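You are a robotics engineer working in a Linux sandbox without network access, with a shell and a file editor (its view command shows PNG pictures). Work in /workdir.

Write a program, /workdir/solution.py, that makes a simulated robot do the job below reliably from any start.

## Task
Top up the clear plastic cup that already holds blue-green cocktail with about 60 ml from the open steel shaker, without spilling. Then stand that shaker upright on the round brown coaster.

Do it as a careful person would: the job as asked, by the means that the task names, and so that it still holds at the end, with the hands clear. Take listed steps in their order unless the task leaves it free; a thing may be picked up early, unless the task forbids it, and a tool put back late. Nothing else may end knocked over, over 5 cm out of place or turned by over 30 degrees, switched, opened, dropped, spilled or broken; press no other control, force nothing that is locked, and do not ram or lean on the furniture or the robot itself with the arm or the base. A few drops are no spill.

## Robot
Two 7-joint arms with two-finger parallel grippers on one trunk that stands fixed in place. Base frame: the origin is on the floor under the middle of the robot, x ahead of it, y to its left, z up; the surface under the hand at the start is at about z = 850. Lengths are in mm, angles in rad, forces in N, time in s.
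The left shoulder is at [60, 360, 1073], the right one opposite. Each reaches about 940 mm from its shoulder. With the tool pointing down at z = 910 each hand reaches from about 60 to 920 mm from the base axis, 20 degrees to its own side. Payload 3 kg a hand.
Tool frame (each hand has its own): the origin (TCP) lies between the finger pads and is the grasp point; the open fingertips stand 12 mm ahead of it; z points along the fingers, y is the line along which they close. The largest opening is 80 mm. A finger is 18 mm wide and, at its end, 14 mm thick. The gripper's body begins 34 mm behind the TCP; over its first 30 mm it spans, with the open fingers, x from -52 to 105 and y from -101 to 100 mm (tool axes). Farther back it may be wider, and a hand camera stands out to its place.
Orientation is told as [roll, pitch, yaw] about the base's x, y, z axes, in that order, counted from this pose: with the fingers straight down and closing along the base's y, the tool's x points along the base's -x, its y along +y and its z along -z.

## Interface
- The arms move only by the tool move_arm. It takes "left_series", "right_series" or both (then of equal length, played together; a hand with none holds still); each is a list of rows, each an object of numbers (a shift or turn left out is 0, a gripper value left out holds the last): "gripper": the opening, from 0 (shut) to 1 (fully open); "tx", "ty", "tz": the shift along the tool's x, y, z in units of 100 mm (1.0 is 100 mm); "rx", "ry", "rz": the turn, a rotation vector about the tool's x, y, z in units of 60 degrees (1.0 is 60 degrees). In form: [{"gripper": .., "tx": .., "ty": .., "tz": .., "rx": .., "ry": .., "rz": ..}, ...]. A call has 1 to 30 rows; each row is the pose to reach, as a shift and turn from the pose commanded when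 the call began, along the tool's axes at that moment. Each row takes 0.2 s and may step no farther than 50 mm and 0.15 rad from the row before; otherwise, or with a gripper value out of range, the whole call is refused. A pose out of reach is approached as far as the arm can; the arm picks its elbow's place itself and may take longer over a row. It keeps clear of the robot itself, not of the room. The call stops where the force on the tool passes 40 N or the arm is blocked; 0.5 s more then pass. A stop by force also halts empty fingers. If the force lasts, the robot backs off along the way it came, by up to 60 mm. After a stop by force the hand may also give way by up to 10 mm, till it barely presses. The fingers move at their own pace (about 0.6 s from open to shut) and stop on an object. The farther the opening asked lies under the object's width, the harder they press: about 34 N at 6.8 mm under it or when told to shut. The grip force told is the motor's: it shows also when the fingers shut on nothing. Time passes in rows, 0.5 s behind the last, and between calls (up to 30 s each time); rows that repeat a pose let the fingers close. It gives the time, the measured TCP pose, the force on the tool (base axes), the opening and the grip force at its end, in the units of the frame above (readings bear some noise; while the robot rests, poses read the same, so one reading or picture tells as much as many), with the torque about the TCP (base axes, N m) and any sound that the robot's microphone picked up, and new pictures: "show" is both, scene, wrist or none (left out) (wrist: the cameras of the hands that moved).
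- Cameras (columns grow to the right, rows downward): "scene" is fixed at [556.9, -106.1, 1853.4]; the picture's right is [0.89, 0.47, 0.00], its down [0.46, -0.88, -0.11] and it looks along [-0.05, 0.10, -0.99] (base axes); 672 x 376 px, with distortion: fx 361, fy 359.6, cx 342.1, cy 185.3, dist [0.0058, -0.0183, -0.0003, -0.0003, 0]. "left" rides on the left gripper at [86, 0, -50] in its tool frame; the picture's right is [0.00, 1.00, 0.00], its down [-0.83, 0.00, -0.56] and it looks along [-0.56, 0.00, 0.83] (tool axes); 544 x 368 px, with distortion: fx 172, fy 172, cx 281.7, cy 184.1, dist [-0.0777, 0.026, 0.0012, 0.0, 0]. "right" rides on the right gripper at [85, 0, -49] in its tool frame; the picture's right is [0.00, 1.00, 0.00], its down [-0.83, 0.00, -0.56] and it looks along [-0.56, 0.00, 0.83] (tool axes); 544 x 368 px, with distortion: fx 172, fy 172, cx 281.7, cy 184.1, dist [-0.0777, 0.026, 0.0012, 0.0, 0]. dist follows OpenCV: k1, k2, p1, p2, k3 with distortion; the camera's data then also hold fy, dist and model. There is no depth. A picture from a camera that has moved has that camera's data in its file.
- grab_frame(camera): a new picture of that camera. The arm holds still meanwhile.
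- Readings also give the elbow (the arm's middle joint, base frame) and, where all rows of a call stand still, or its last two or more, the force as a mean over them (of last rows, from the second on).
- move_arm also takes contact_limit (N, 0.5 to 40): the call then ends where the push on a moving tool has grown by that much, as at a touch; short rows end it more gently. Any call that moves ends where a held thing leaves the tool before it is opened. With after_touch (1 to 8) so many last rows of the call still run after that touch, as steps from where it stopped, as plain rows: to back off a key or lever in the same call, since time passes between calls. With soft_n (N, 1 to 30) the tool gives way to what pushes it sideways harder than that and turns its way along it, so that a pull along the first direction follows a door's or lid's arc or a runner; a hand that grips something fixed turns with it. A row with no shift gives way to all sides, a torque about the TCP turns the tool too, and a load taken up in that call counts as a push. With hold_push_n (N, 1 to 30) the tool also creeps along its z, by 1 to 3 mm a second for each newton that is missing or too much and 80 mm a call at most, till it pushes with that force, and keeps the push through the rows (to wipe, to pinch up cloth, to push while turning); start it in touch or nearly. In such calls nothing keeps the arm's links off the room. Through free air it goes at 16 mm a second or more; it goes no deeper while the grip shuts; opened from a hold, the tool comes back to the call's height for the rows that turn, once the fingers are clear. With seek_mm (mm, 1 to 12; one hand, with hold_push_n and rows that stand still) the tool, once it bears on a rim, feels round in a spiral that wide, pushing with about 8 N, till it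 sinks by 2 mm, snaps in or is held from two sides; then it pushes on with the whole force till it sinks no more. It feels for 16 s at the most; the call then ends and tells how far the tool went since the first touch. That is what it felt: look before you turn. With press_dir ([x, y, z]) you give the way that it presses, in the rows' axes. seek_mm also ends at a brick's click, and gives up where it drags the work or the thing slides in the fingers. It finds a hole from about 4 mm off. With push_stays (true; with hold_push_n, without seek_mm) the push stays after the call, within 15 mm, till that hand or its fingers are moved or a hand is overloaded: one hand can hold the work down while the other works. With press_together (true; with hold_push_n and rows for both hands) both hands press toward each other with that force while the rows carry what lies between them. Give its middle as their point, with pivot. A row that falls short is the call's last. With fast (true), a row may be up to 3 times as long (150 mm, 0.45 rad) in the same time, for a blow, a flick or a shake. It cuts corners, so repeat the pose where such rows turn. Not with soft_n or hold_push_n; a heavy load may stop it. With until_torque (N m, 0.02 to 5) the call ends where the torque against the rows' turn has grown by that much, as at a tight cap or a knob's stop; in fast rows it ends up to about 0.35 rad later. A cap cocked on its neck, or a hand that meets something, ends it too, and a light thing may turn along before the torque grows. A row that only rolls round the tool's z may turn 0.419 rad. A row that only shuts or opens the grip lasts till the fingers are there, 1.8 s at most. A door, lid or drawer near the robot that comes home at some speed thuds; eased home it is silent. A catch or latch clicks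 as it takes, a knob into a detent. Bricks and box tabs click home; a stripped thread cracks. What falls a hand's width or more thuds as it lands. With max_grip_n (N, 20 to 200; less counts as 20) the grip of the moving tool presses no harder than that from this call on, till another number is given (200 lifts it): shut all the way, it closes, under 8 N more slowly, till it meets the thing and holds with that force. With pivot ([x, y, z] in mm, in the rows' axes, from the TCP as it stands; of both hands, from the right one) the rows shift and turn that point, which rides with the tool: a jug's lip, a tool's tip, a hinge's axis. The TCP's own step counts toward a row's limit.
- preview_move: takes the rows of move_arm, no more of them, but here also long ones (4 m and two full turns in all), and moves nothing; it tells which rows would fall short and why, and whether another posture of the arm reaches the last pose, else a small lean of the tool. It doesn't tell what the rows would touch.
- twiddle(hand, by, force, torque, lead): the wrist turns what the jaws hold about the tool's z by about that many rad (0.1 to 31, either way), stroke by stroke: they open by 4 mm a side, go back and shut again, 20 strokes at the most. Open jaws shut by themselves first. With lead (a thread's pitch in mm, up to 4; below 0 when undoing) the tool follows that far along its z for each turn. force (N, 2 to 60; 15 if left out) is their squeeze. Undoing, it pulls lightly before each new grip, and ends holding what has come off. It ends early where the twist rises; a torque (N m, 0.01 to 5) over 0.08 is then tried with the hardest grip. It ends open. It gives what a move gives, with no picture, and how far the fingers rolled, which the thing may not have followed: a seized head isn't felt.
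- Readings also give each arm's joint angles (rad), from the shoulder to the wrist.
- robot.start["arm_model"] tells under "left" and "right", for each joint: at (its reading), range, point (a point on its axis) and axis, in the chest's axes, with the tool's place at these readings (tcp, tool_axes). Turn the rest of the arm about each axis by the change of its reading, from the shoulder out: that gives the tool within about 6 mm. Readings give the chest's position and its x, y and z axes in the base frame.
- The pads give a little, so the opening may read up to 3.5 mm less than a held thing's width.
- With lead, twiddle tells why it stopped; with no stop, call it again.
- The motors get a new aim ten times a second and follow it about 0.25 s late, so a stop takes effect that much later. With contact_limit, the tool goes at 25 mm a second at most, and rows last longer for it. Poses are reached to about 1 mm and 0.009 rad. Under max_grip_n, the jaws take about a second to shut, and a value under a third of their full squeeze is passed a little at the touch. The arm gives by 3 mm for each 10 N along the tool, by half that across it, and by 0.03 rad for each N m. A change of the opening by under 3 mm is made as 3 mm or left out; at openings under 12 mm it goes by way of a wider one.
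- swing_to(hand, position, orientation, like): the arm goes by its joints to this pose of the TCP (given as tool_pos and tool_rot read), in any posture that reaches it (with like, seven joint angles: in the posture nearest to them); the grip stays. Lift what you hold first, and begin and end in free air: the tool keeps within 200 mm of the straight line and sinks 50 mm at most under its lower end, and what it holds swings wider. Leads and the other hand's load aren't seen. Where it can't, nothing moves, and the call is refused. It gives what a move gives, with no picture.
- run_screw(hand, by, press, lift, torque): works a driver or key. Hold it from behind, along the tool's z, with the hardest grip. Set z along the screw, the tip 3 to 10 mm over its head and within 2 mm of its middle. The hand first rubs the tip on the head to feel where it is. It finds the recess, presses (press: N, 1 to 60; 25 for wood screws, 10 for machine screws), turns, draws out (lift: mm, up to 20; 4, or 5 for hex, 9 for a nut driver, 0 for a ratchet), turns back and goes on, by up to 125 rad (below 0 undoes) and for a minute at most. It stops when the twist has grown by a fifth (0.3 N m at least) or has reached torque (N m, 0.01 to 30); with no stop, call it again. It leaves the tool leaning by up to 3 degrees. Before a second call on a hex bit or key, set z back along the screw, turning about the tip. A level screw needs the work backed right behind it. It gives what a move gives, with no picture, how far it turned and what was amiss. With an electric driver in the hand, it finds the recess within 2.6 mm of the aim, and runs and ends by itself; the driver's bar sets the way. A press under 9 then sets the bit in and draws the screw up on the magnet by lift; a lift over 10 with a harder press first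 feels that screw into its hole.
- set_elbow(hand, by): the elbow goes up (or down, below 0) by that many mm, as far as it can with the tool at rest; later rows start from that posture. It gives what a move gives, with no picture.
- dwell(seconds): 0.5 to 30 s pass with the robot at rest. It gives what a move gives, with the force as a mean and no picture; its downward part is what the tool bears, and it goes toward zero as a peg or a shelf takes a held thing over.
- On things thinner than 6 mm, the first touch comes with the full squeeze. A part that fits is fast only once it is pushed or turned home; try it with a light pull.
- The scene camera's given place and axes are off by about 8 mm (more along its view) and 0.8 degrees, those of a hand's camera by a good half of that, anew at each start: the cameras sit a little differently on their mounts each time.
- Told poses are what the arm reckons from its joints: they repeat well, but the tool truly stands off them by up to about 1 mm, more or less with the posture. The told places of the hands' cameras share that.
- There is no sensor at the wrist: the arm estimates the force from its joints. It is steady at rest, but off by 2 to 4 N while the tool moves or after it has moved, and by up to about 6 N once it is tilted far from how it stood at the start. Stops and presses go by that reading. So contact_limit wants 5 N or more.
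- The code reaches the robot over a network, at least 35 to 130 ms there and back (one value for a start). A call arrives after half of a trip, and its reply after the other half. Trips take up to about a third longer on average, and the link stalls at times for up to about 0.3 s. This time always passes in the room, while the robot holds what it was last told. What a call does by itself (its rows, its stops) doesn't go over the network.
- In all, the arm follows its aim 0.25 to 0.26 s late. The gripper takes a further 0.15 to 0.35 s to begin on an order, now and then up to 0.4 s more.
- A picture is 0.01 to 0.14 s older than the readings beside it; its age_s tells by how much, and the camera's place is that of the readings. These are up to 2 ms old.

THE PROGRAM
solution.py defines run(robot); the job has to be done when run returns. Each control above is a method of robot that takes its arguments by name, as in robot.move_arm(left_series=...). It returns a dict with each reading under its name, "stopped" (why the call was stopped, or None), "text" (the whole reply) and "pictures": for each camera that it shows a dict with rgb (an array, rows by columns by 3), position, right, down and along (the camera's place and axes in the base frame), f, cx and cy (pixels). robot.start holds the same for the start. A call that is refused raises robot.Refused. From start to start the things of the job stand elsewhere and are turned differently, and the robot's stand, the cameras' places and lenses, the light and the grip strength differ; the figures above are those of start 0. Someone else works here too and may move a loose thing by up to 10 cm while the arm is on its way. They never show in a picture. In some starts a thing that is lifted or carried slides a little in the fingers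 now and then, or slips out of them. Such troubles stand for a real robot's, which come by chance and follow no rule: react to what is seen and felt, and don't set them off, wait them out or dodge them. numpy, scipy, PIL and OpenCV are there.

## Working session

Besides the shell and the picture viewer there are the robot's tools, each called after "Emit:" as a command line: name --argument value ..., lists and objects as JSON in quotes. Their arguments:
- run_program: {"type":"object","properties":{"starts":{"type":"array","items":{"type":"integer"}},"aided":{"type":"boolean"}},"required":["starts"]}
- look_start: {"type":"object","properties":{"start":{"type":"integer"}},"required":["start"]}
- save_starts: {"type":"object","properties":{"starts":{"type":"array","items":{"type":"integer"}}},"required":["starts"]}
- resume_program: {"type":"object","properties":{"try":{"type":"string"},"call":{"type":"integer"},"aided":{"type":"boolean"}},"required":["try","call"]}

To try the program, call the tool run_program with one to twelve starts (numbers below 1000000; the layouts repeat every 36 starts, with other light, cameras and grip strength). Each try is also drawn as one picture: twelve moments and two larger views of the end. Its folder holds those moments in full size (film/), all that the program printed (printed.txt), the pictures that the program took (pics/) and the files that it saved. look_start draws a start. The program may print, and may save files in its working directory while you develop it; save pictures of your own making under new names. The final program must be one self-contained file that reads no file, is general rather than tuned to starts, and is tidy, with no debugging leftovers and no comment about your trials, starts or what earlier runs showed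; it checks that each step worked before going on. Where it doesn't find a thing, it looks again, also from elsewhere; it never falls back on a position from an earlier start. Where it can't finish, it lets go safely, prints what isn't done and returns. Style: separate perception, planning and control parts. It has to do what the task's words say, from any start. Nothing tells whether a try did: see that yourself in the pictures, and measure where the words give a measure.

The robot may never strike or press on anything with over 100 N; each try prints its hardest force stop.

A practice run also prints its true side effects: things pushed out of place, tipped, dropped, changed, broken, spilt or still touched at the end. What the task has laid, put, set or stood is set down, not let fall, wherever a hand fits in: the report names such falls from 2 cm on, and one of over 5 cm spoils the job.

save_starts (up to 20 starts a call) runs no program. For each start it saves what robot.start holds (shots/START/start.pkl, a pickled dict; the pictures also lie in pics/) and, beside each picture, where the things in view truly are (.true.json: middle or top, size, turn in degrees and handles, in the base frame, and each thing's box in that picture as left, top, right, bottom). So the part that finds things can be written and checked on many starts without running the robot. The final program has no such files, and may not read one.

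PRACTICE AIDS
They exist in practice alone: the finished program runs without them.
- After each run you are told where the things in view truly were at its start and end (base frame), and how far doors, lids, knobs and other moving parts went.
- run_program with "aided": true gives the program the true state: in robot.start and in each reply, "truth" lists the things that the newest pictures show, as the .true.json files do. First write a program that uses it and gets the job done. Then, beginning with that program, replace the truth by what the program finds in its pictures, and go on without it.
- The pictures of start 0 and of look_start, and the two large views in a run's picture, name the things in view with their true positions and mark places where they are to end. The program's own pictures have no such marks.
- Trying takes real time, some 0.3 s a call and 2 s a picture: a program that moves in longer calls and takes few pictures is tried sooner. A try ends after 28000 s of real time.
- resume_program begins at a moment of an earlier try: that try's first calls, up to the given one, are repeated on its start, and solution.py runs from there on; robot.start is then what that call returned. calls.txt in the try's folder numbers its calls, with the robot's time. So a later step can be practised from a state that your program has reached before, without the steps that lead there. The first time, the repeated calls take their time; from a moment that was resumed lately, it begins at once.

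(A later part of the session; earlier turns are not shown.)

View /workdir/pics/m0.png

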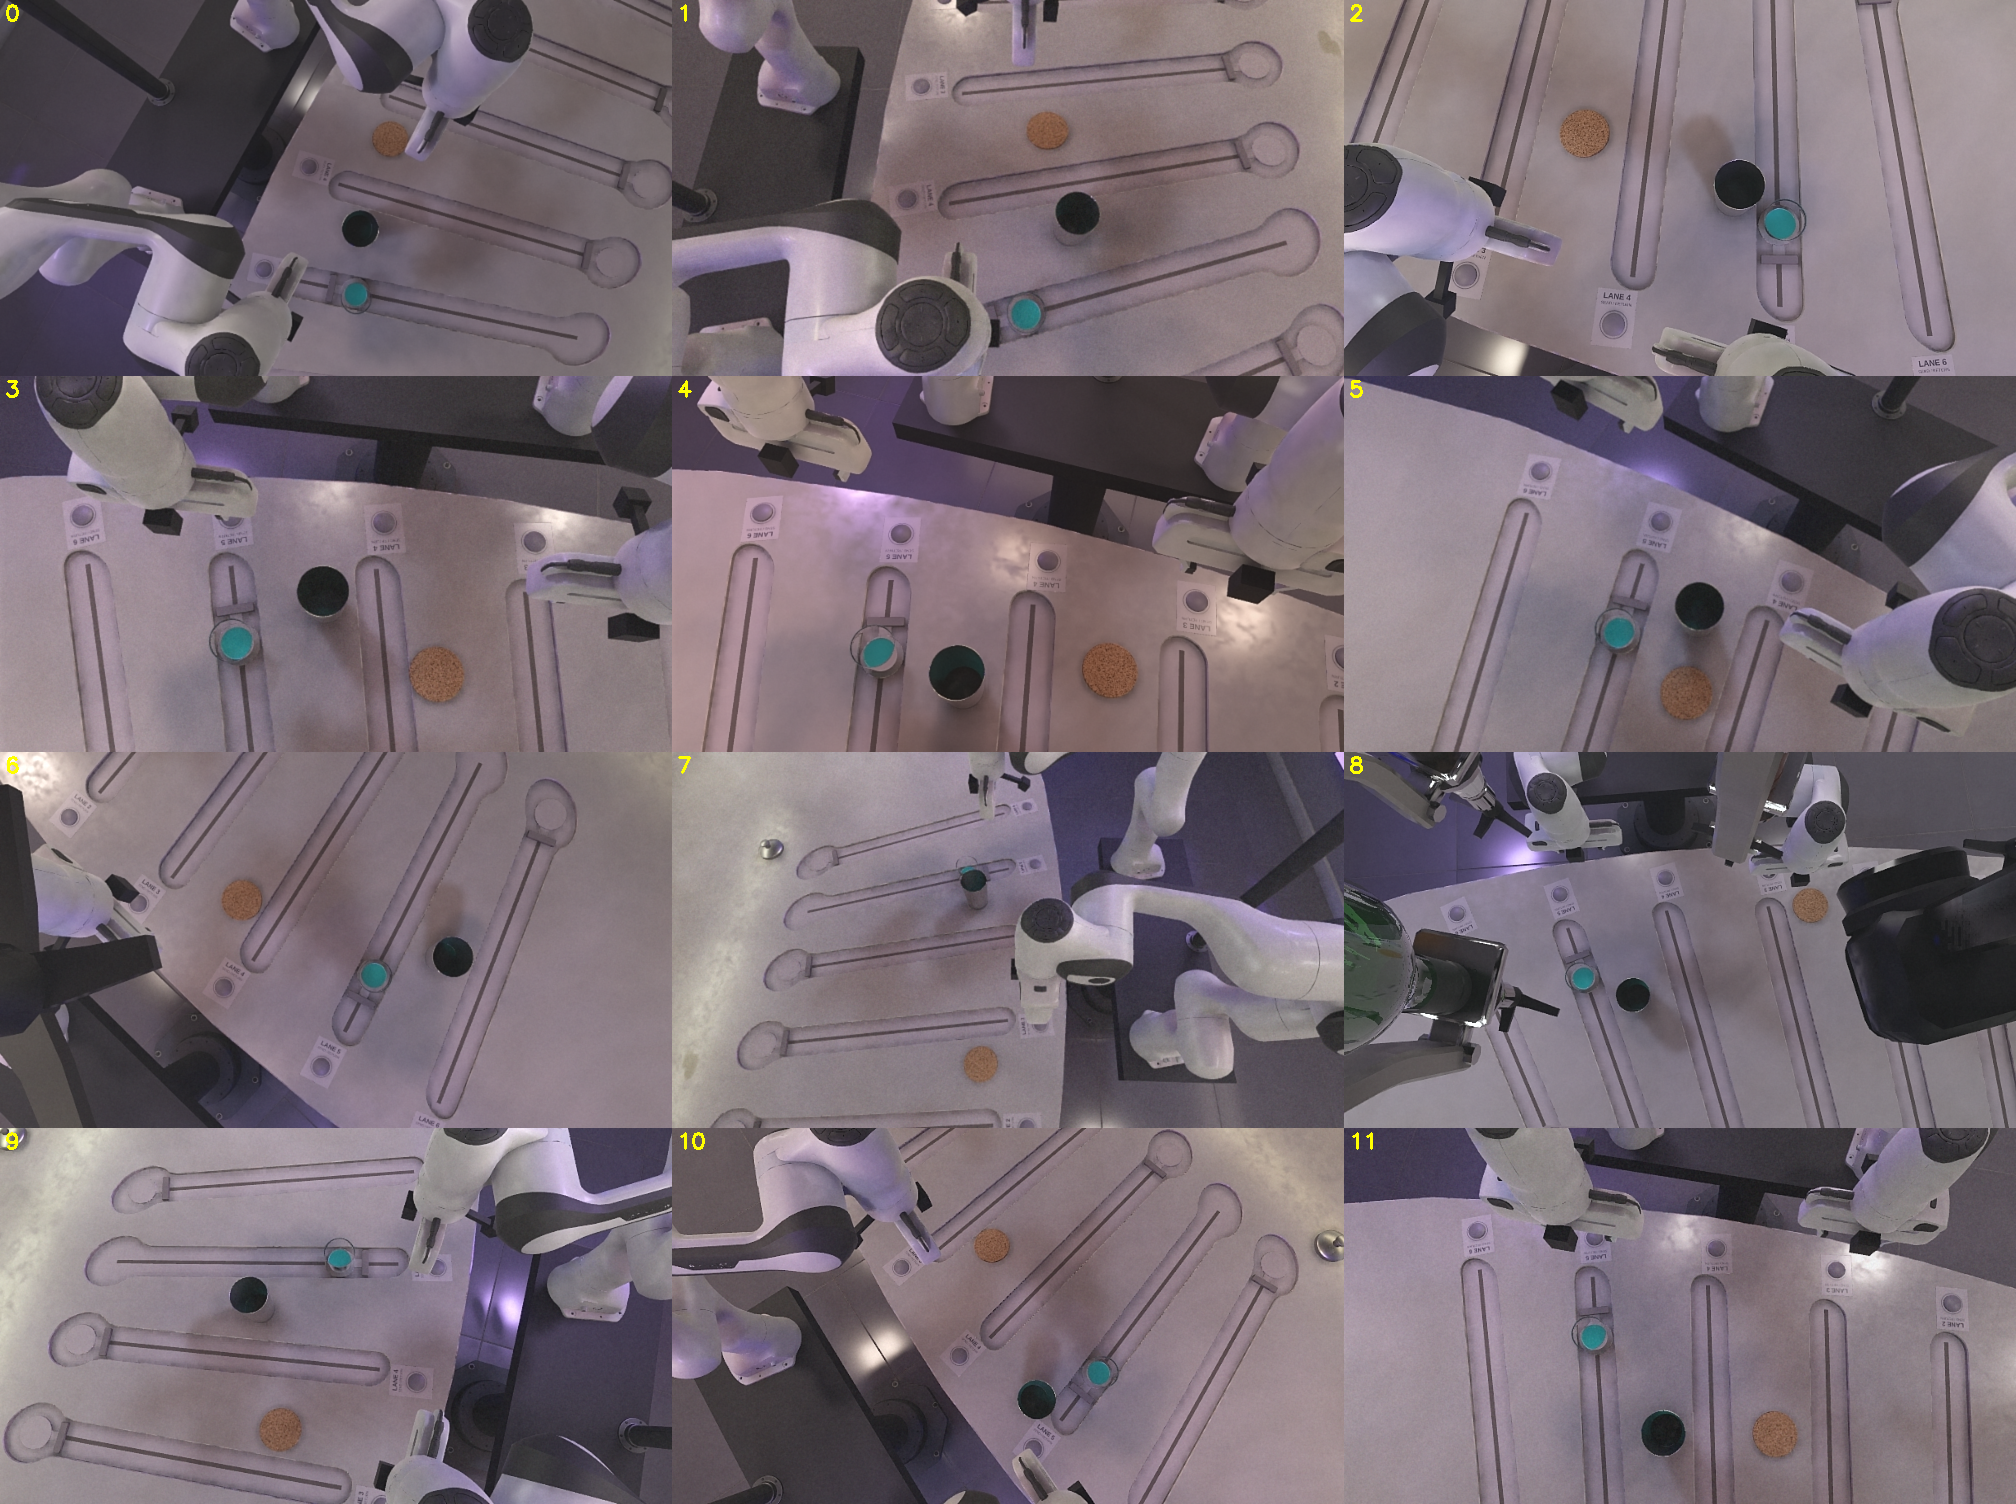

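View /workdir/pics/m1.png

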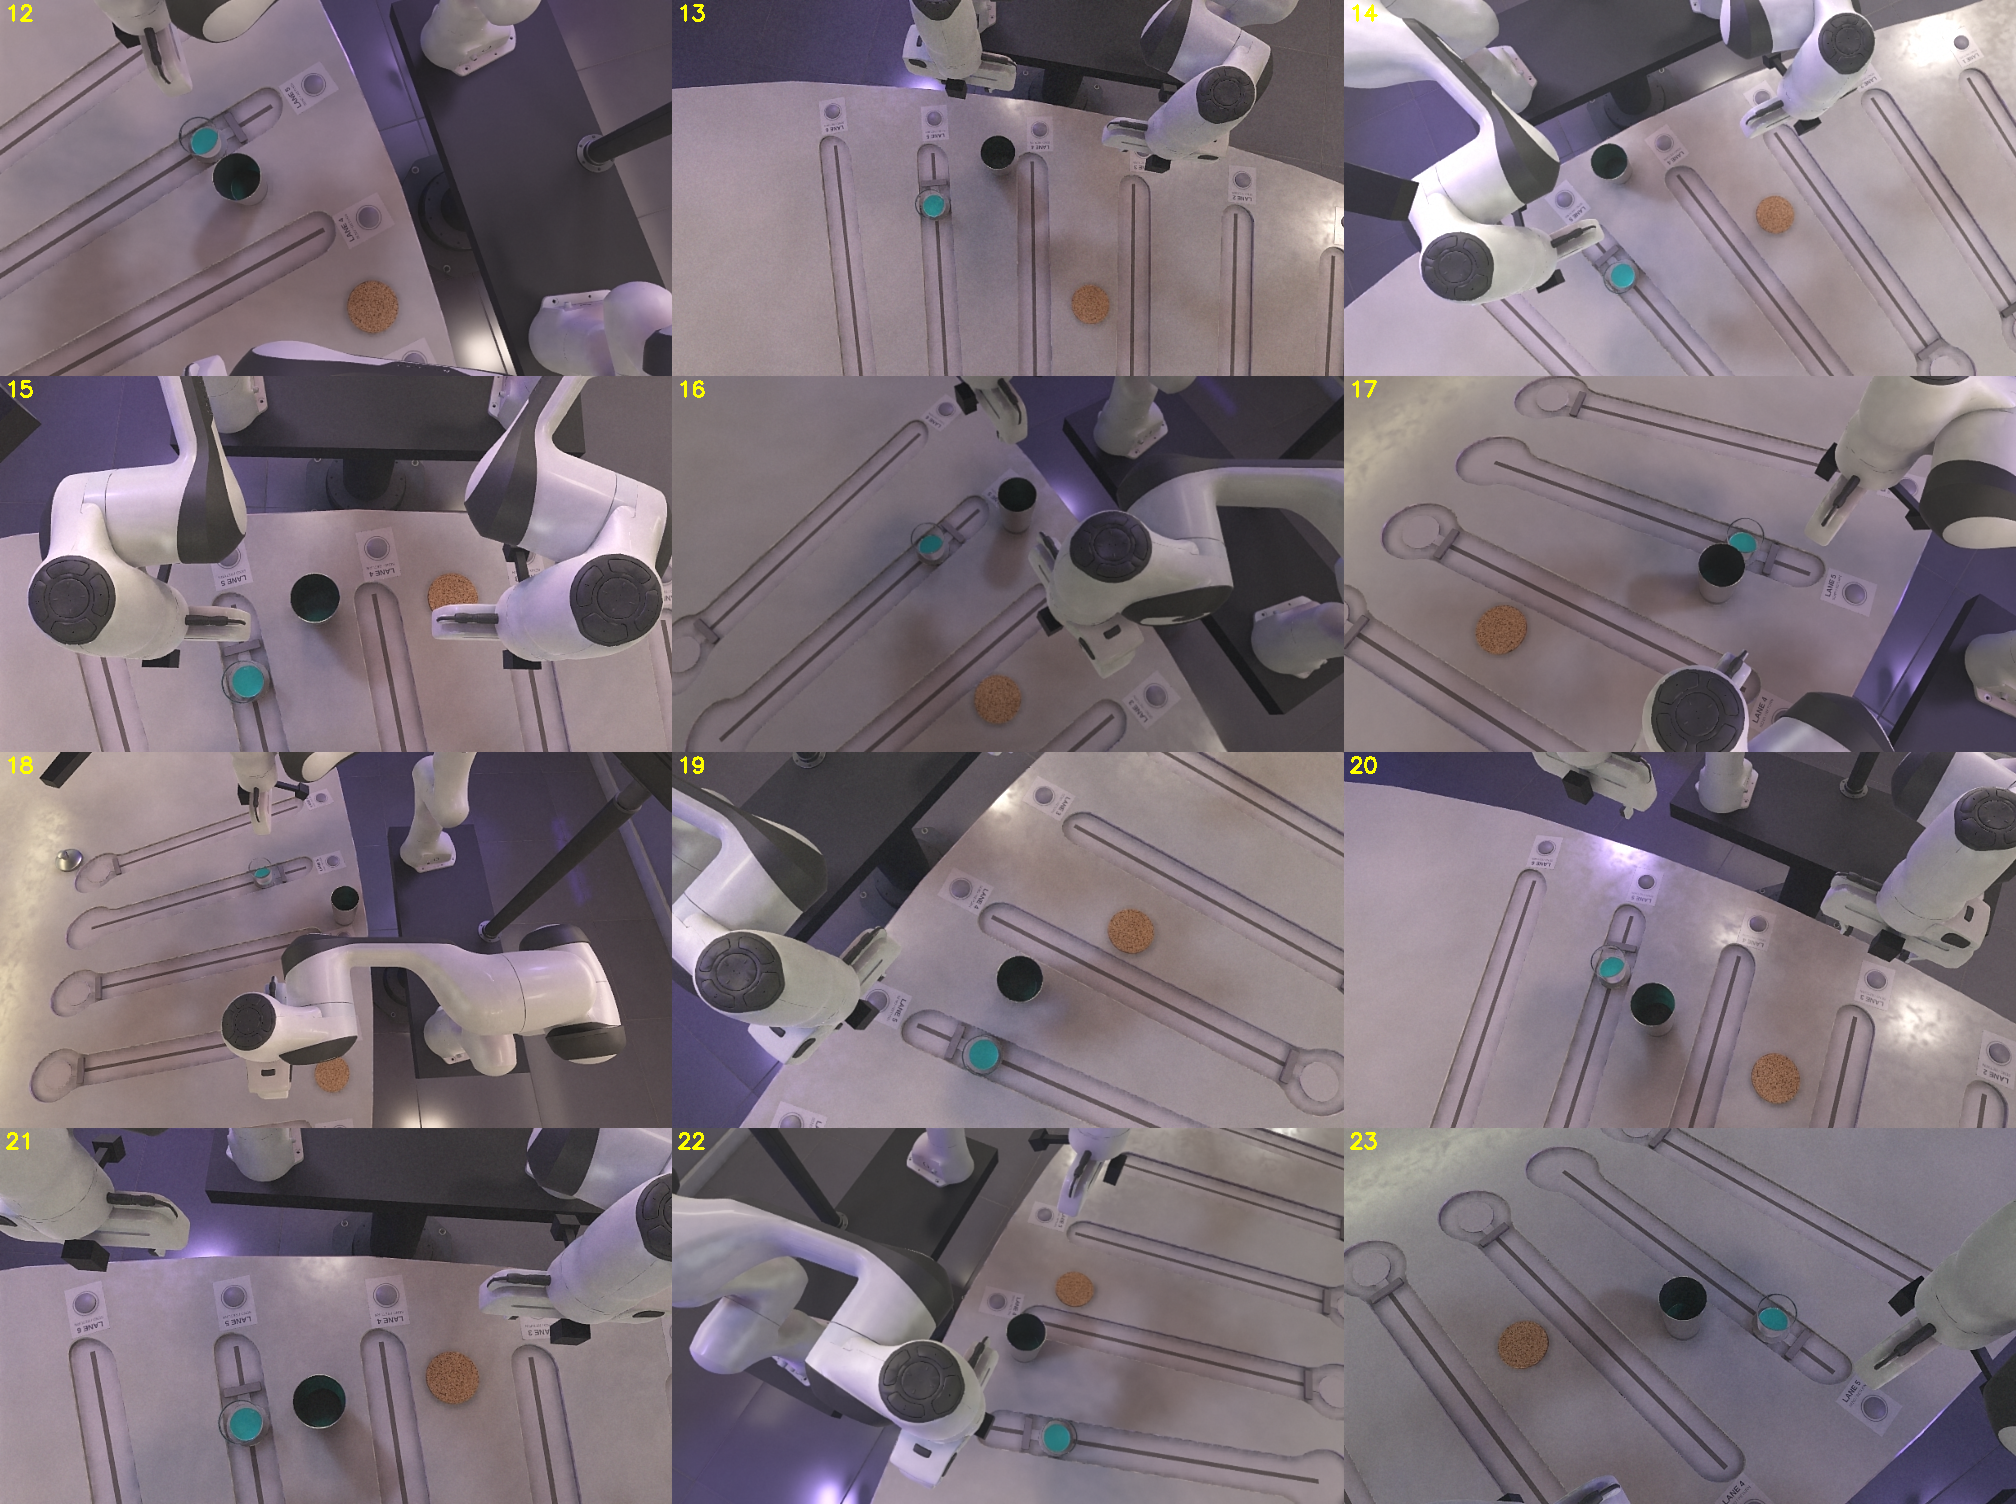

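View /workdir/pics/m2.png

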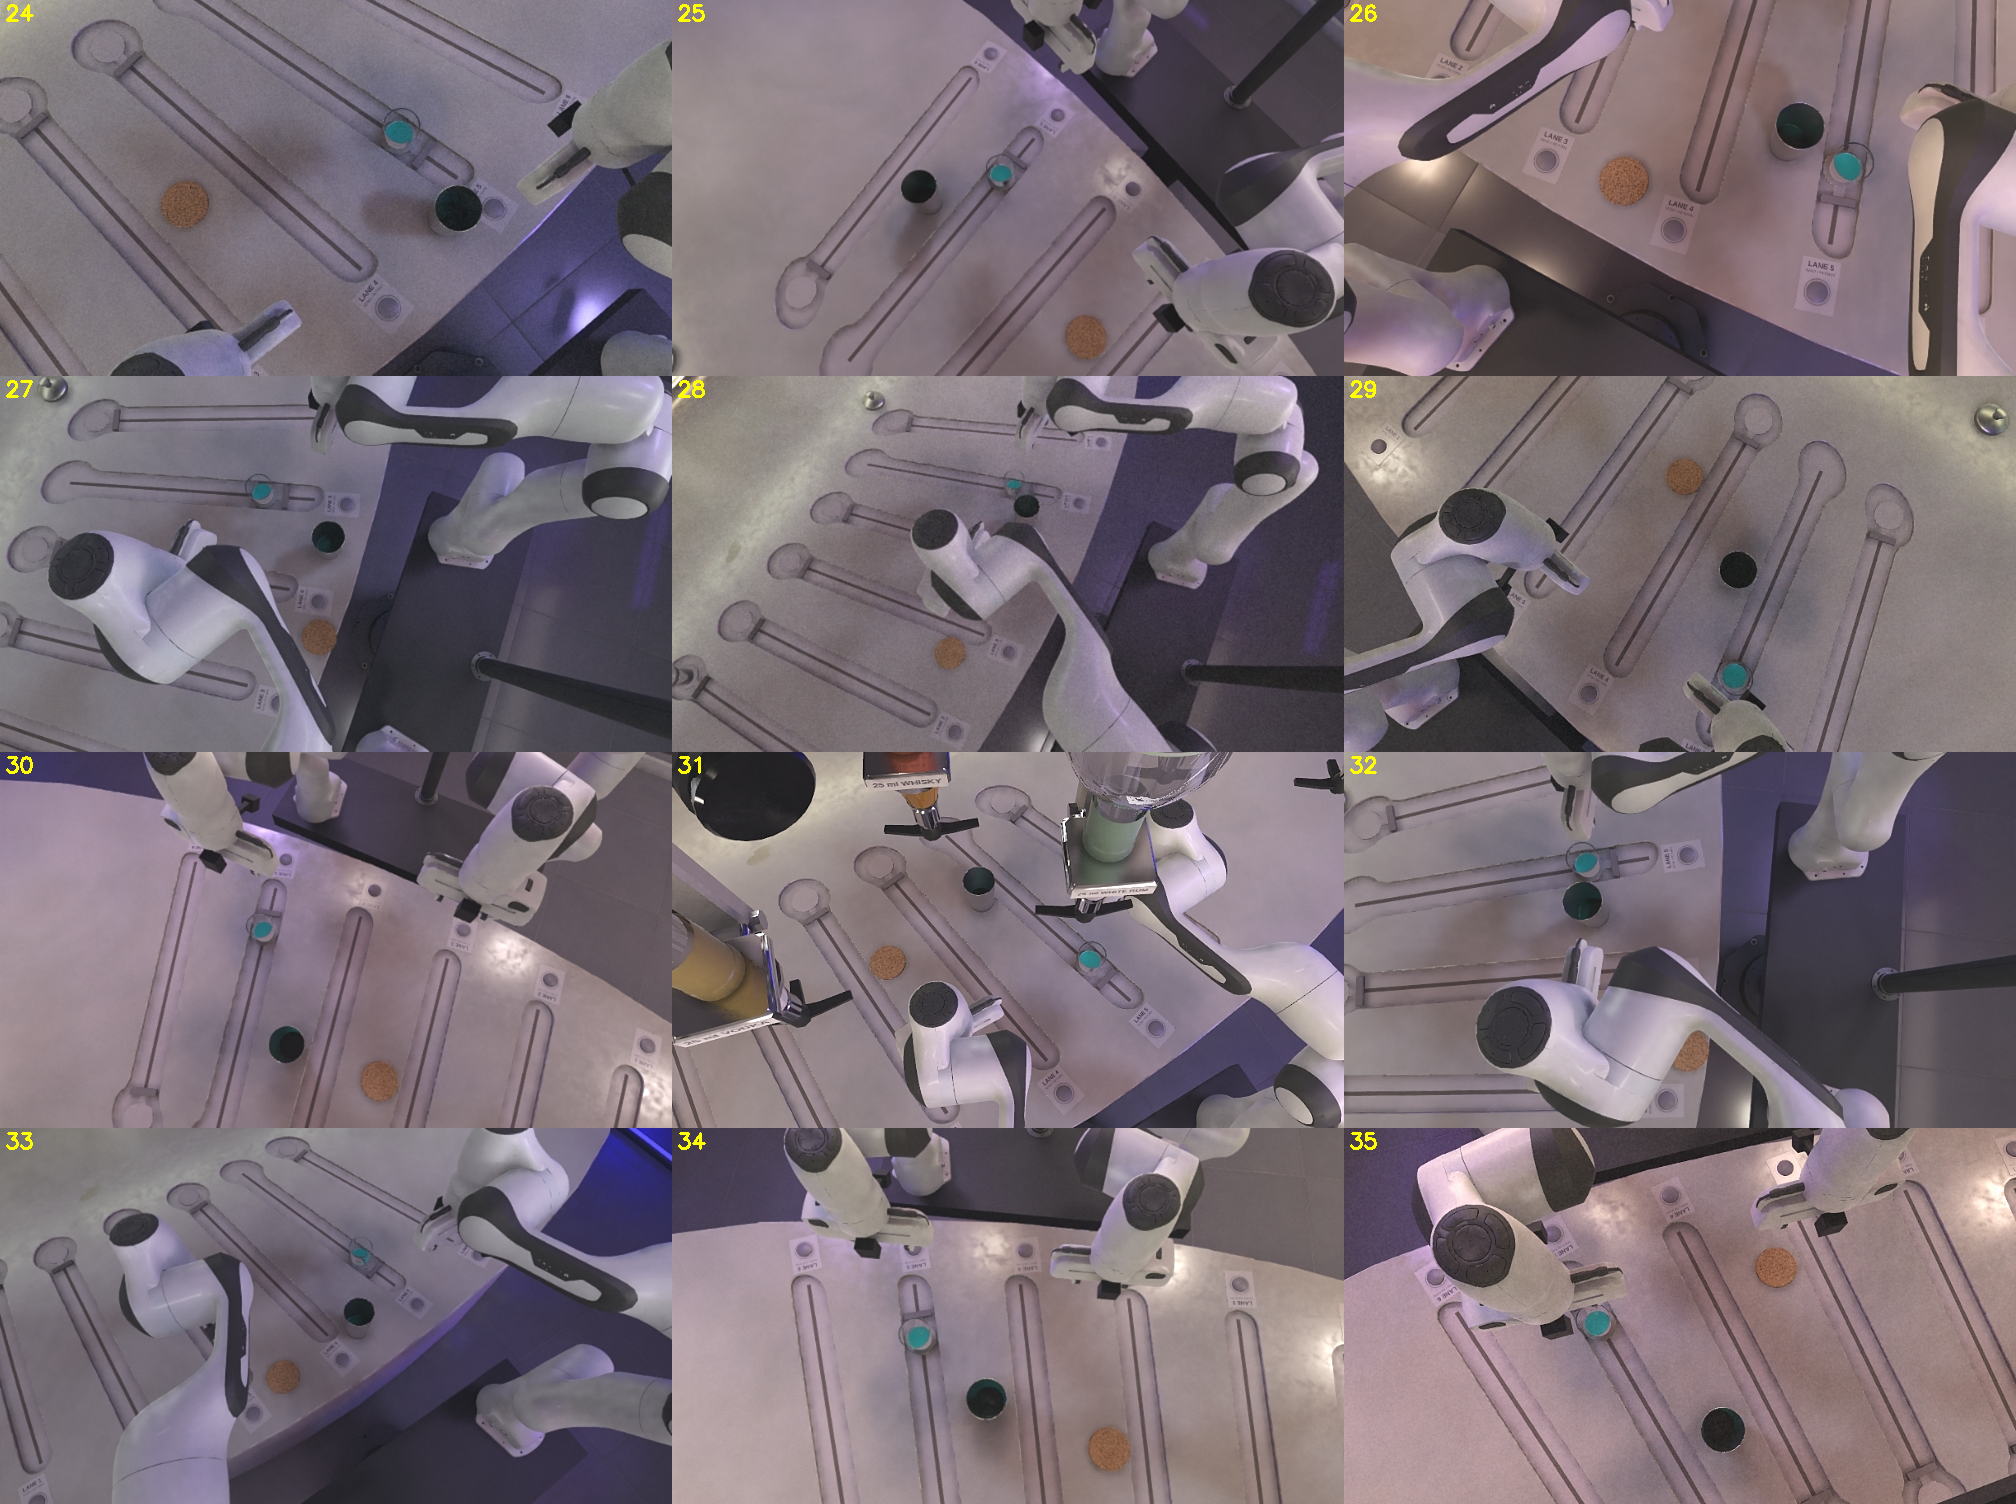

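```bash
cd /workdir; python3 -c "
import cv2,numpy as np,pickle
ims=[cv2.imread(f'shots/{s}/pics/000_right.png') for s in range(12)]
for i,im in enumerate(ims): cv2.putText(im,str(i),(5,20),0,0.7,(0,255,255),2)
cv2.imwrite(f'pics/r0.png',np.vstack([np.hstack(ims[r*3:r*3+3]) for r in range(4)]))
for s in range(0,36):
    d=pickle.load(open(f'shots/{s}/start.pkl','rb'))
    p=d['pictures']
    print(s,p['scene']['position'],p['scene']['f'],p['scene']['rgb'].shape,p['right']['f'],p['right']['cx'],p['right']['cy'],p['right']['rgb'].shape,np.round(p['right']['position']-d['right_tool_pos'],1),p['right']['along'],p['left']['f'],d['chest position'],d['right_tool_rot'])
"
```

```text
0 [ 556.9 -106.1 1853.4] 361.0 (376, 672, 3) 172.0 281.7 184.1 (368, 544, 3) [-85.3   0.2  48.5] [ 0.5648  0.0025 -0.8252] 172.0 [-0.1, -0.1, 1072.9] [0.002, -0.003, -0.002]
1 [ 635.3 -320.3 1783.6] 437.4 (376, 672, 3) 172.0 281.7 184.1 (368, 544, 3) [-86.3  -0.3  50.4] [ 0.5628  0.0016 -0.8266] 172.0 [0.1, 0.1, 1073.2] [0.0, 0.0, 0.0]
2 [ 534.2 -173.9 1824.6] 509.6 (376, 672, 3) 172.0 281.7 184.1 (368, 544, 3) [-85.9   0.1  50. ] [ 5.615e-01  7.000e-04 -8.275e-01] 172.0 [-0.0, -0.0, 1072.8] [0.0, 0.0, 0.0]
3 [ 771.5  -99.4 1820.4] 509.6 (376, 672, 3) 172.0 281.7 184.1 (368, 544, 3) [-86.6  -0.2  50.2] [ 5.627e-01  1.000e-04 -8.266e-01] 172.0 [0.2, -0.1, 1073.0] [0.0, 0.0, 0.0]
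4 [ 921.1   43.3 1783.9] 509.6 (376, 672, 3) 172.0 281.7 184.1 (368, 544, 3) [-86.6   0.3  50.5] [ 5.612e-01 -4.000e-04 -8.277e-01] 172.0 [-0.0, -0.1, 1072.9] [0.0, 0.0, -0.002]
5 [ 759.4  -60.2 1779.9] 468.3 (376, 672, 3) 172.0 281.7 184.1 (368, 544, 3) [-86.4   0.3  50.4] [ 0.5625 -0.0012 -0.8269] 172.0 [0.2, 0.0, 1073.0] [0.0, 0.0, 0.0]
6 [ 742.4 -138.1 1887. ] 432.8 (376, 672, 3) 172.0 281.7 184.1 (368, 544, 3) [-86.5   0.1  50.6] [ 0.5606 -0.0013 -0.8281] 172.0 [-0.1, 0.1, 1072.9] [0.0, 0.001, 0.0]
7 [ 508.8  506.4 1877.3] 326.8 (376, 672, 3) 172.0 281.7 184.1 (368, 544, 3) [-86.2  -0.6  50.7] [ 5.619e-01  3.000e-04 -8.272e-01] 172.0 [-0.1, 0.1, 1072.8] [0.0, 0.002, 0.003]
8 [ 887.1   27.8 2254.7] 509.6 (376, 672, 3) 172.0 281.7 184.1 (368, 544, 3) [-86.5   0.1  50.8] [ 0.5616 -0.0016 -0.8274] 172.0 [0.1, 0.2, 1073.1] [0.0, 0.0, 0.0]
9 [ 568.5  160.3 1852.5] 403.1 (376, 672, 3) 172.0 281.7 184.1 (368, 544, 3) [-83.7   0.5  46.8] [ 0.5619 -0.0014 -0.8273] 172.0 [0.1, -0.1, 1072.9] [0.0, 0.0, -0.002]
10 [ 550.  -170.6 1875. ] 381.6 (376, 672, 3) 172.0 281.7 184.1 (368, 544, 3) [-86.2   0.4  50.1] [ 0.5617 -0.0009 -0.8274] 172.0 [-0.1, -0.2, 1073.2] [0.0, 0.0, 0.0]
11 [ 826.8  -56.3 1848.3] 418.7 (376, 672, 3) 172.0 281.7 184.1 (368, 544, 3) [-85.7  -0.2  50.4] [ 5.629e-01  3.000e-04 -8.266e-01] 172.0 [-0.2, -0.1, 1073.0] [0.0, 0.0, 0.0]
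12 [ 471.7   79.4 1876.9] 509.6 (376, 672, 3) 172.0 281.7 184.1 (368, 544, 3) [-86.2   0.6  50.3] [ 5.622e-01 -2.000e-04 -8.270e-01] 172.0 [0.0, 0.0, 1073.1] [0.0, 0.0, 0.0]
13 [ 775.3  -55.5 1899.5] 383.2 (376, 672, 3) 172.0 281.7 184.1 (368, 544, 3) [-85.1   0.   48.6] [ 5.618e-01 -4.000e-04 -8.272e-01] 172.0 [-0.0, -0.1, 1073.1] [0.0, 0.0, 0.0]
14 [ 686.6  -67.7 1866.9] 390.5 (376, 672, 3) 172.0 281.7 184.1 (368, 544, 3) [-86.4   0.7  50.1] [ 0.5622 -0.0036 -0.827 ] 172.0 [0.0, -0.1, 1073.0] [-0.002, 0.0, -0.004]
15 [ 677.2  -66.4 1853.5] 509.6 (376, 672, 3) 172.0 281.7 184.1 (368, 544, 3) [-86.1   0.2  50.4] [ 5.604e-01  5.000e-04 -8.282e-01] 172.0 [0.1, -0.1, 1073.0] [0.0, 0.0, 0.0]
16 [ 726.4  174.8 1803.7] 431.5 (376, 672, 3) 172.0 281.7 184.1 (368, 544, 3) [-86.2   0.   50.3] [ 0.5615  0.001  -0.8274] 172.0 [0.0, -0.2, 1073.0] [0.0, 0.0, 0.0]
17 [ 514.4  224.6 1864. ] 509.6 (376, 672, 3) 172.0 281.7 184.1 (368, 544, 3) [-86.3   0.   50.2] [ 0.5614 -0.0021 -0.8275] 172.0 [0.1, -0.1, 1073.0] [0.0, 0.0, -0.002]
18 [ 427.5  463.9 1937.6] 352.3 (376, 672, 3) 172.0 281.7 184.1 (368, 544, 3) [-86.    0.1  50.3] [ 0.5609 -0.     -0.8279] 172.0 [0.1, -0.0, 1073.0] [0.0, 0.0, 0.0]
19 [ 734.  -226.9 1819.7] 452.3 (376, 672, 3) 172.0 281.7 184.1 (368, 544, 3) [-86.4   0.3  50.2] [ 5.636e-01 -8.000e-04 -8.260e-01] 172.0 [-0.1, 0.0, 1072.8] [0.0, -0.001, 0.0]
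20 [ 973.1   24.4 1775.6] 423.8 (376, 672, 3) 172.0 281.7 184.1 (368, 544, 3) [-88.2   0.   49.2] [ 5.620e-01  8.000e-04 -8.271e-01] 172.0 [-0.1, 0.1, 1073.0] [0.0, 0.0, 0.0]
21 [ 763.8 -107.4 1815.4] 509.6 (376, 672, 3) 172.0 281.7 184.1 (368, 544, 3) [-85.9   0.   50.4] [ 0.5618 -0.0012 -0.8273] 172.0 [0.0, 0.1, 1072.9] [0.0, 0.0, 0.0]
22 [ 636.6 -389.7 1786.5] 391.5 (376, 672, 3) 172.0 281.7 184.1 (368, 544, 3) [-86.   -0.4  50.5] [ 5.625e-01 -3.000e-04 -8.268e-01] 172.0 [0.0, -0.2, 1073.0] [0.0, 0.0, 0.002]
23 [ 494.6   91.7 1838. ] 509.6 (376, 672, 3) 172.0 281.7 184.1 (368, 544, 3) [-86.    0.6  50.3] [ 5.606e-01 -5.000e-04 -8.280e-01] 172.0 [-0.2, 0.0, 1073.0] [0.0, 0.0, -0.002]
24 [ 543.3   57.4 1917.2] 509.6 (376, 672, 3) 172.0 281.7 184.1 (368, 544, 3) [-86.4  -0.4  50. ] [ 0.5625  0.0025 -0.8268] 172.0 [-0.0, 0.2, 1073.0] [0.0, 0.0, 0.002]
25 [ 858.2  125.6 1878.8] 391.8 (376, 672, 3) 172.0 281.7 184.1 (368, 544, 3) [-86.1  -0.4  50.4] [ 5.615e-01 -6.000e-04 -8.275e-01] 172.0 [-0.1, -0.1, 1072.9] [0.0, 0.0, 0.0]
26 [ 325.4  -25.5 1868.4] 509.6 (376, 672, 3) 172.0 281.7 184.1 (368, 544, 3) [-86.2  -0.1  50.6] [ 0.563  -0.0017 -0.8265] 172.0 [-0.0, -0.0, 1073.1] [0.0, 0.0, -0.002]
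27 [ 310.8   27.5 1883.9] 356.0 (376, 672, 3) 172.0 281.7 184.1 (368, 544, 3) [-86.1  -0.4  50.5] [ 0.5617 -0.0009 -0.8273] 172.0 [0.1, -0.1, 1072.8] [0.0, 0.0, 0.002]
28 [ 416.6  252.7 1896.6] 312.2 (376, 672, 3) 172.0 281.7 184.1 (368, 544, 3) [-86.6  -0.2  50.3] [ 5.617e-01 -5.000e-04 -8.273e-01] 172.0 [0.1, -0.1, 1073.0] [0.0, 0.0, 0.0]
29 [ 624.9  -70.4 1904. ] 407.6 (376, 672, 3) 172.0 281.7 184.1 (368, 544, 3) [-85.8   0.1  50.6] [ 5.628e-01  7.000e-04 -8.266e-01] 172.0 [0.0, 0.1, 1073.2] [0.002, 0.0, -0.002]
30 [ 818.1  106.  1884. ] 356.4 (376, 672, 3) 172.0 281.7 184.1 (368, 544, 3) [-86.8  -0.2  50.2] [ 5.621e-01 -7.000e-04 -8.271e-01] 172.0 [-0.2, 0.0, 1073.1] [0.0, 0.0, 0.0]
31 [ 332.   142.2 2214.1] 509.6 (376, 672, 3) 172.0 281.7 184.1 (368, 544, 3) [-86.    0.1  50.4] [ 5.630e-01  2.000e-04 -8.264e-01] 172.0 [-0.1, 0.0, 1073.0] [0.0, 0.0, 0.0]
32 [ 372.7  121.5 1914.6] 424.6 (376, 672, 3) 172.0 281.7 184.1 (368, 544, 3) [-86.6   0.   50.2] [ 5.641e-01 -1.000e-04 -8.257e-01] 172.0 [-0.1, 0.1, 1072.9] [0.0, 0.0, 0.0]
33 [ 224.5  138.3 1822.6] 333.7 (376, 672, 3) 172.0 281.7 184.1 (368, 544, 3) [-86.8   0.2  50.4] [ 5.626e-01 -1.000e-04 -8.267e-01] 172.0 [-0.0, 0.1, 1073.2] [0.0, 0.0, 0.0]
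34 [7.9450e+02 1.2000e+00 1.8775e+03] 405.9 (376, 672, 3) 172.0 281.7 184.1 (368, 544, 3) [-86.4   0.1  50.3] [ 5.609e-01 -1.000e-04 -8.279e-01] 172.0 [0.0, -0.1, 1073.0] [0.0, 0.002, 0.0]
35 [ 811.5  -97.3 1878.9] 443.8 (376, 672, 3) 172.0 281.7 184.1 (368, 544, 3) [-86.3  -0.3  50.5] [ 5.627e-01  6.000e-04 -8.267e-01] 172.0 [-0.0, 0.1, 1073.2] [0.0, 0.0, 0.0]
```

View /workdir/pics/r0.png

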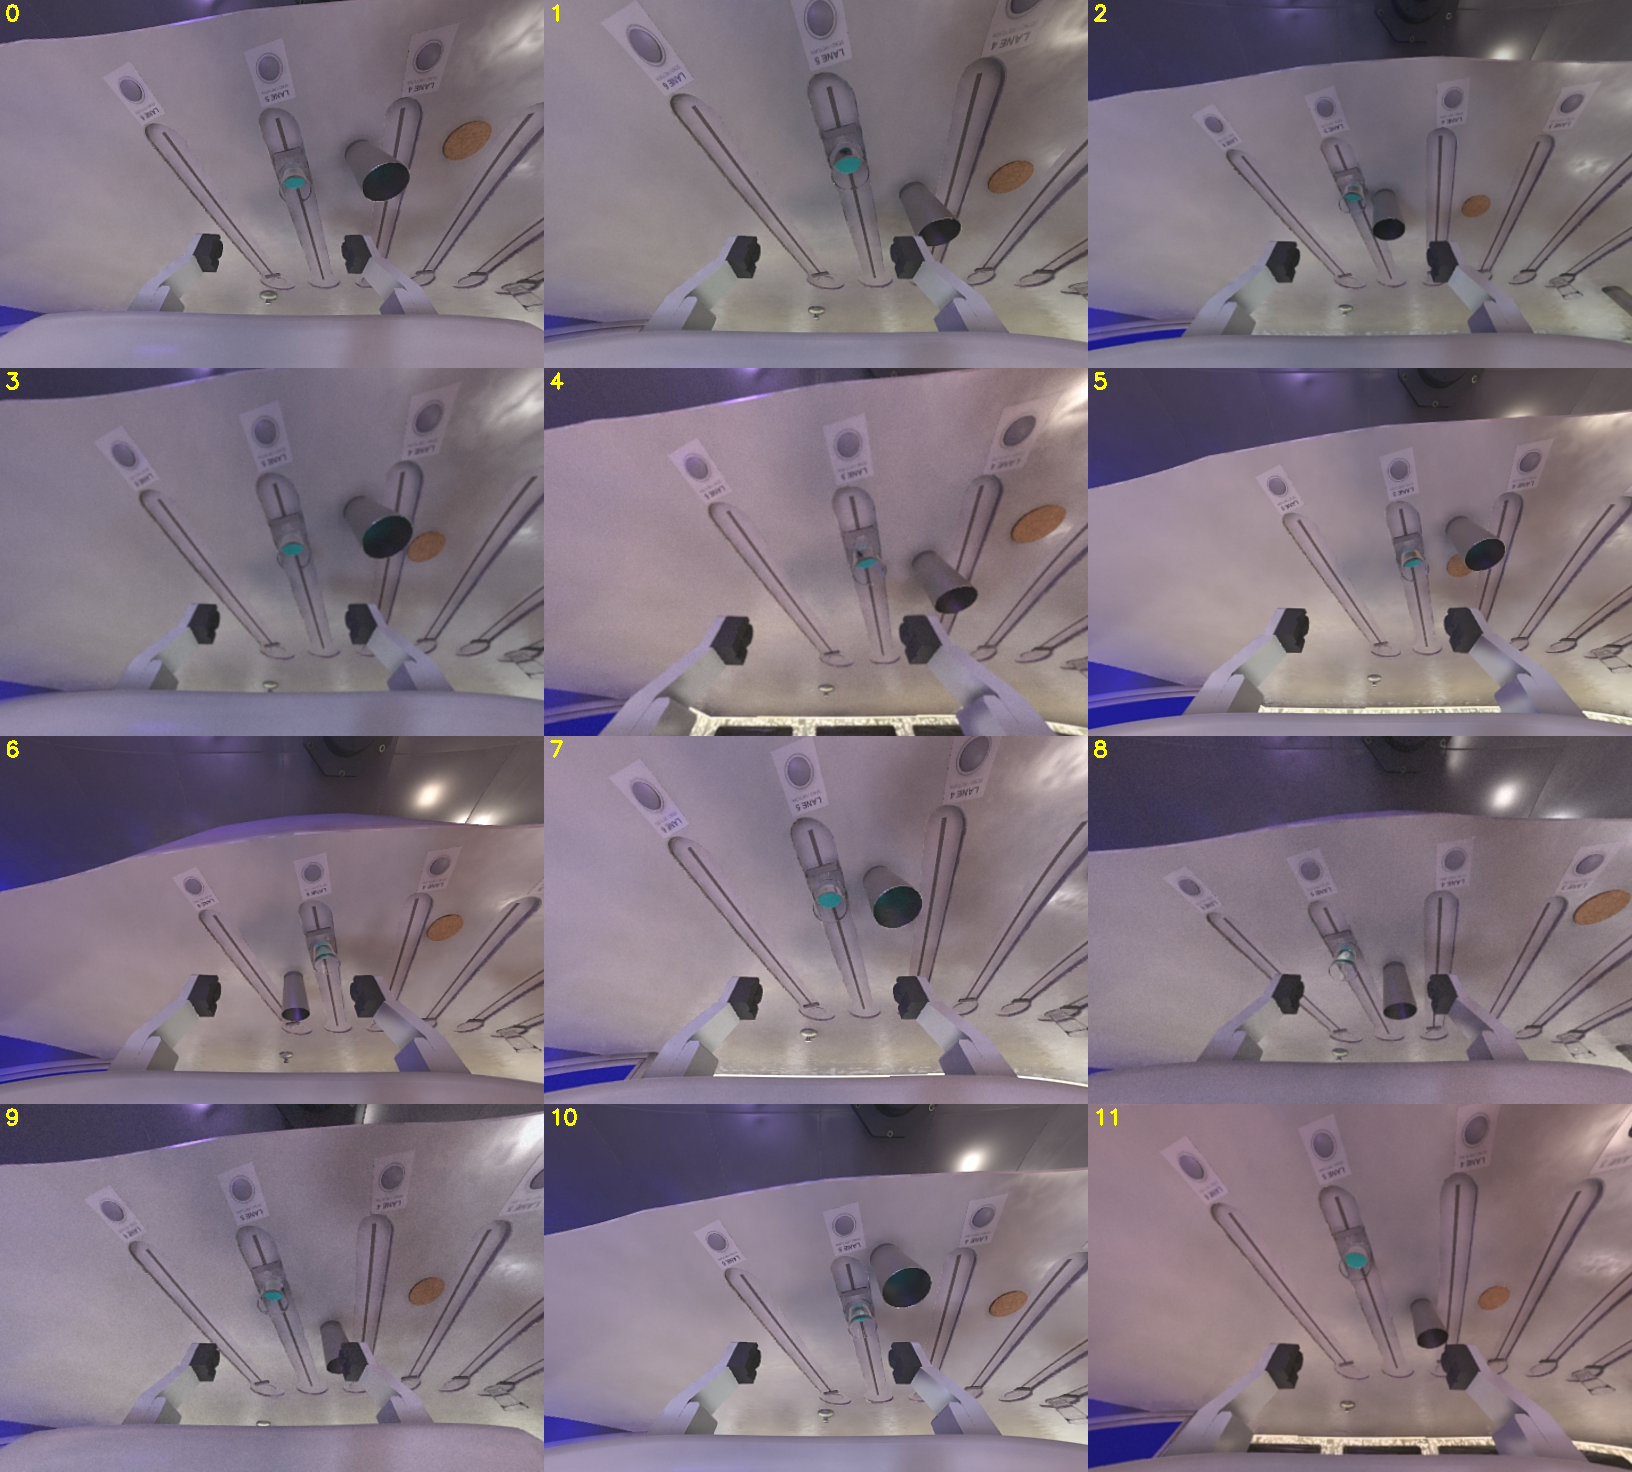

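```bash
mkdir -p /workdir/dev; cd /workdir/dev; cat > kin0.py <<'E'
import numpy as np
from scipy.spatial.transform import Rotation as Rot
R0=np.diag([-1.,1,-1])
def rpy2R(r): return Rot.from_euler('xyz',r).as_matrix()@R0
def R2rpy(R):
    import warnings
    with warnings.catch_warnings():
        warnings.simplefilter('ignore')
        return Rot.from_matrix(R@R0.T).as_euler('xyz')
def unit(v): v=np.asarray(v,float); return v/np.linalg.norm(v)
class Arm:
    def __init__(s,start,hand):
        m=start['arm_model'][hand]; c=np.array(start['chest position'])
        s.at=np.array(m['at']); s.rng=np.array(m['range']); s.pt=np.array(m['point'])+c
        s.ax=np.array([unit(a) for a in m['axis']]); s.tcp=np.array(m['tcp'])+c; s.R=np.array(m['tool_axes']).T
    def fk(s,q):
        R=np.eye(3); t=np.zeros(3); P=[];A=[]
        for i in range(7):
            P.append(R@s.pt[i]+t); A.append(R@s.ax[i])
            r=Rot.from_rotvec(s.ax[i]*(q[i]-s.at[i])).as_matrix()
            t=t+R@(s.pt[i]-r@s.pt[i]); R=R@r
        return R@s.tcp+t,R@s.R,np.array(P),np.array(A)
    def ik(s,p,R,q,it=100):
        q=np.array(q,float)
        for _ in range(it):
            pp,RR,P,A=s.fk(q)
            e=np.r_[(p-pp)/300,Rot.from_matrix(R@RR.T).as_rotvec()]
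            if np.linalg.norm(e)<1e-3: return q
            J=np.vstack([np.cross(A,pp-P).T/300,A.T])
            d=J.T@np.linalg.solve(J@J.T+1e-3*np.eye(6),e)
            d*=min(1,0.4/np.abs(d).max())
            q=np.clip(q+d,s.rng[:,0]+.05,s.rng[:,1]-.05)
        return None
def side(az,pitch=0):
    z=np.array([np.cos(az)*np.cos(pitch),np.sin(az)*np.cos(pitch),-np.sin(pitch)])
    x=unit(np.array([0,0,1.])-z*z[2]); return np.c_[x,np.cross(z,x),z]
E
cat > t1.py <<'E'
from kin0 import *
import pickle
np.set_printoptions(precision=2,suppress=True,linewidth=150)
st=pickle.load(open('../shots/0/start.pkl','rb'))
rng=np.random.default_rng(0)
for hand,p,R in [('right',[583-130*np.cos(.6),-94-130*np.sin(.6),960],side(.6)),('left',[583,200,1000],side(-1.2))]:
    a=Arm(st,hand); print(hand)
    S=[]
    for k in range(60):
        q=a.ik(np.array(p),R,rng.uniform(a.rng[:,0],a.rng[:,1]))
        if q is not None:
            _,_,P,A=a.fk(q); S.append((P[4,2],q,P[3],P[4]))
    for s in sorted(S,key=lambda s:-s[0])[:12]: print(s[1:])
E
python3 t1.py
```

```text
right
(array([ 1.73, -0.46, -1.57,  2.87,  2.7 ,  1.13, -0.3 ]), array([ 163.27, -486.43, 1355.82]), array([ 319.8 , -306.02, 1044.1 ]))
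(array([ 1.73, -0.64, -1.64,  2.85,  2.66,  1.05, -0.45]), array([ 171.  , -538.04, 1323.26]), array([ 326.61, -316.06, 1039.13]))
(array([ 1.64, -1.26, -1.79,  2.78,  2.62,  0.75, -1.01]), array([ 161.76, -660.25, 1151.75]), array([ 347.09, -345.97, 1006.51]))
(array([-1.54,  1.43,  1.3 ,  2.76,  2.64,  0.66, -1.19]), array([ 150.54, -673.  , 1096.43]), array([ 351.08, -351.68,  992.73]))
(array([ 2.25,  1.27, -1.28,  2.9 , -2.81,  1.26,  1.19]), array([ -73.01,  -70.05, 1142.85]), array([ 258.74, -216.7 ,  992.35]))
(array([ 2.25,  1.27, -1.28,  2.9 , -2.81,  1.26,  1.19]), array([ -73.01,  -70.05, 1142.85]), array([ 258.74, -216.7 ,  992.35]))
(array([ 2.25,  1.27, -1.28,  2.9 , -2.81,  1.26,  1.19]), array([ -73.02,  -70.05, 1142.83]), array([ 258.74, -216.7 ,  992.35]))
(array([ 2.25,  1.27, -1.28,  2.9 , -2.81,  1.26,  1.19]), array([ -73.02,  -70.05, 1142.82]), array([ 258.74, -216.7 ,  992.35]))
(array([ 2.25,  1.27, -1.28,  2.9 , -2.81,  1.26,  1.19]), array([ -73.03,  -70.05, 1142.8 ]), array([ 258.74, -216.7 ,  992.34]))
(array([-1.56,  1.52,  1.28,  2.75,  2.66,  0.62, -1.29]), array([ 142.91, -675.91, 1065.69]), array([ 352.63, -354.07,  984.11]))
(array([-1.57,  1.58,  1.26,  2.74,  2.68,  0.59, -1.37]), array([ 137.26, -676.18, 1044.86]), array([ 353.63, -355.4 ,  977.78]))
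left
(array([-1.09,  0.41,  1.08,  2.4 ,  1.69,  1.1 ,  0.45]), array([ 199.58,  469.12, 1347.22]), array([ 472.08,  378.92, 1079.17]))
(array([-1.06,  0.39,  1.06,  2.4 ,  1.7 ,  1.12,  0.45]), array([ 199.8 ,  463.49, 1349.28]), array([ 471.89,  378.8 , 1079.02]))
(array([-0.96,  0.33,  0.94,  2.4 ,  1.73,  1.18,  0.46]), array([ 200.44,  443.65, 1355.6 ]), array([ 471.34,  378.64, 1078.78]))
(array([-0.92,  0.32,  0.9 ,  2.4 ,  1.74,  1.2 ,  0.47]), array([ 200.63,  437.61, 1357.23]), array([ 471.12,  378.56, 1078.68]))
(array([-0.8 ,  0.28,  0.78,  2.4 ,  1.77,  1.24,  0.47]), array([ 201.08,  422.78, 1360.66]), array([ 470.54,  378.34, 1078.42]))
(array([ 1.78, -0.96, -1.71,  2.4 ,  1.37,  0.59,  0.47]), array([ 194.6 ,  603.27, 1244.15]), array([ 470.54,  378.33, 1078.31]))
(array([-0.72,  0.26,  0.7 ,  2.41,  1.78,  1.27,  0.48]), array([ 201.43,  414.31, 1362.2 ]), array([ 470.29,  378.23, 1078.2 ]))
(array([-1.37,  1.01,  1.45,  2.41,  1.34,  0.55,  0.49]), array([ 194.17,  611.15, 1232.69]), array([ 469.69,  377.99, 1077.87]))
(array([-0.01,  0.2 , -0.03,  2.41,  1.86,  1.41,  0.51]), array([ 203.04,  364.22, 1366.47]), array([ 468.03,  377.35, 1076.9 ]))
(array([-2.69, -0.22,  2.64,  2.42,  1.91,  1.5 ,  0.53]), array([ 203.83,  334.47, 1365.02]), array([ 466.26,  376.79, 1075.91]))
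(array([-2.42, -0.27,  2.36,  2.42,  1.95,  1.57,  0.55]), array([ 204.59,  309.85, 1361.44]), array([ 464.89,  376.13, 1074.93]))
(array([ 0.94,  0.35, -1.01,  2.43,  2.01,  1.65,  0.58]), array([ 205.33,  279.13, 1354.01]), array([ 462.74,  375.33, 1073.42]))
```

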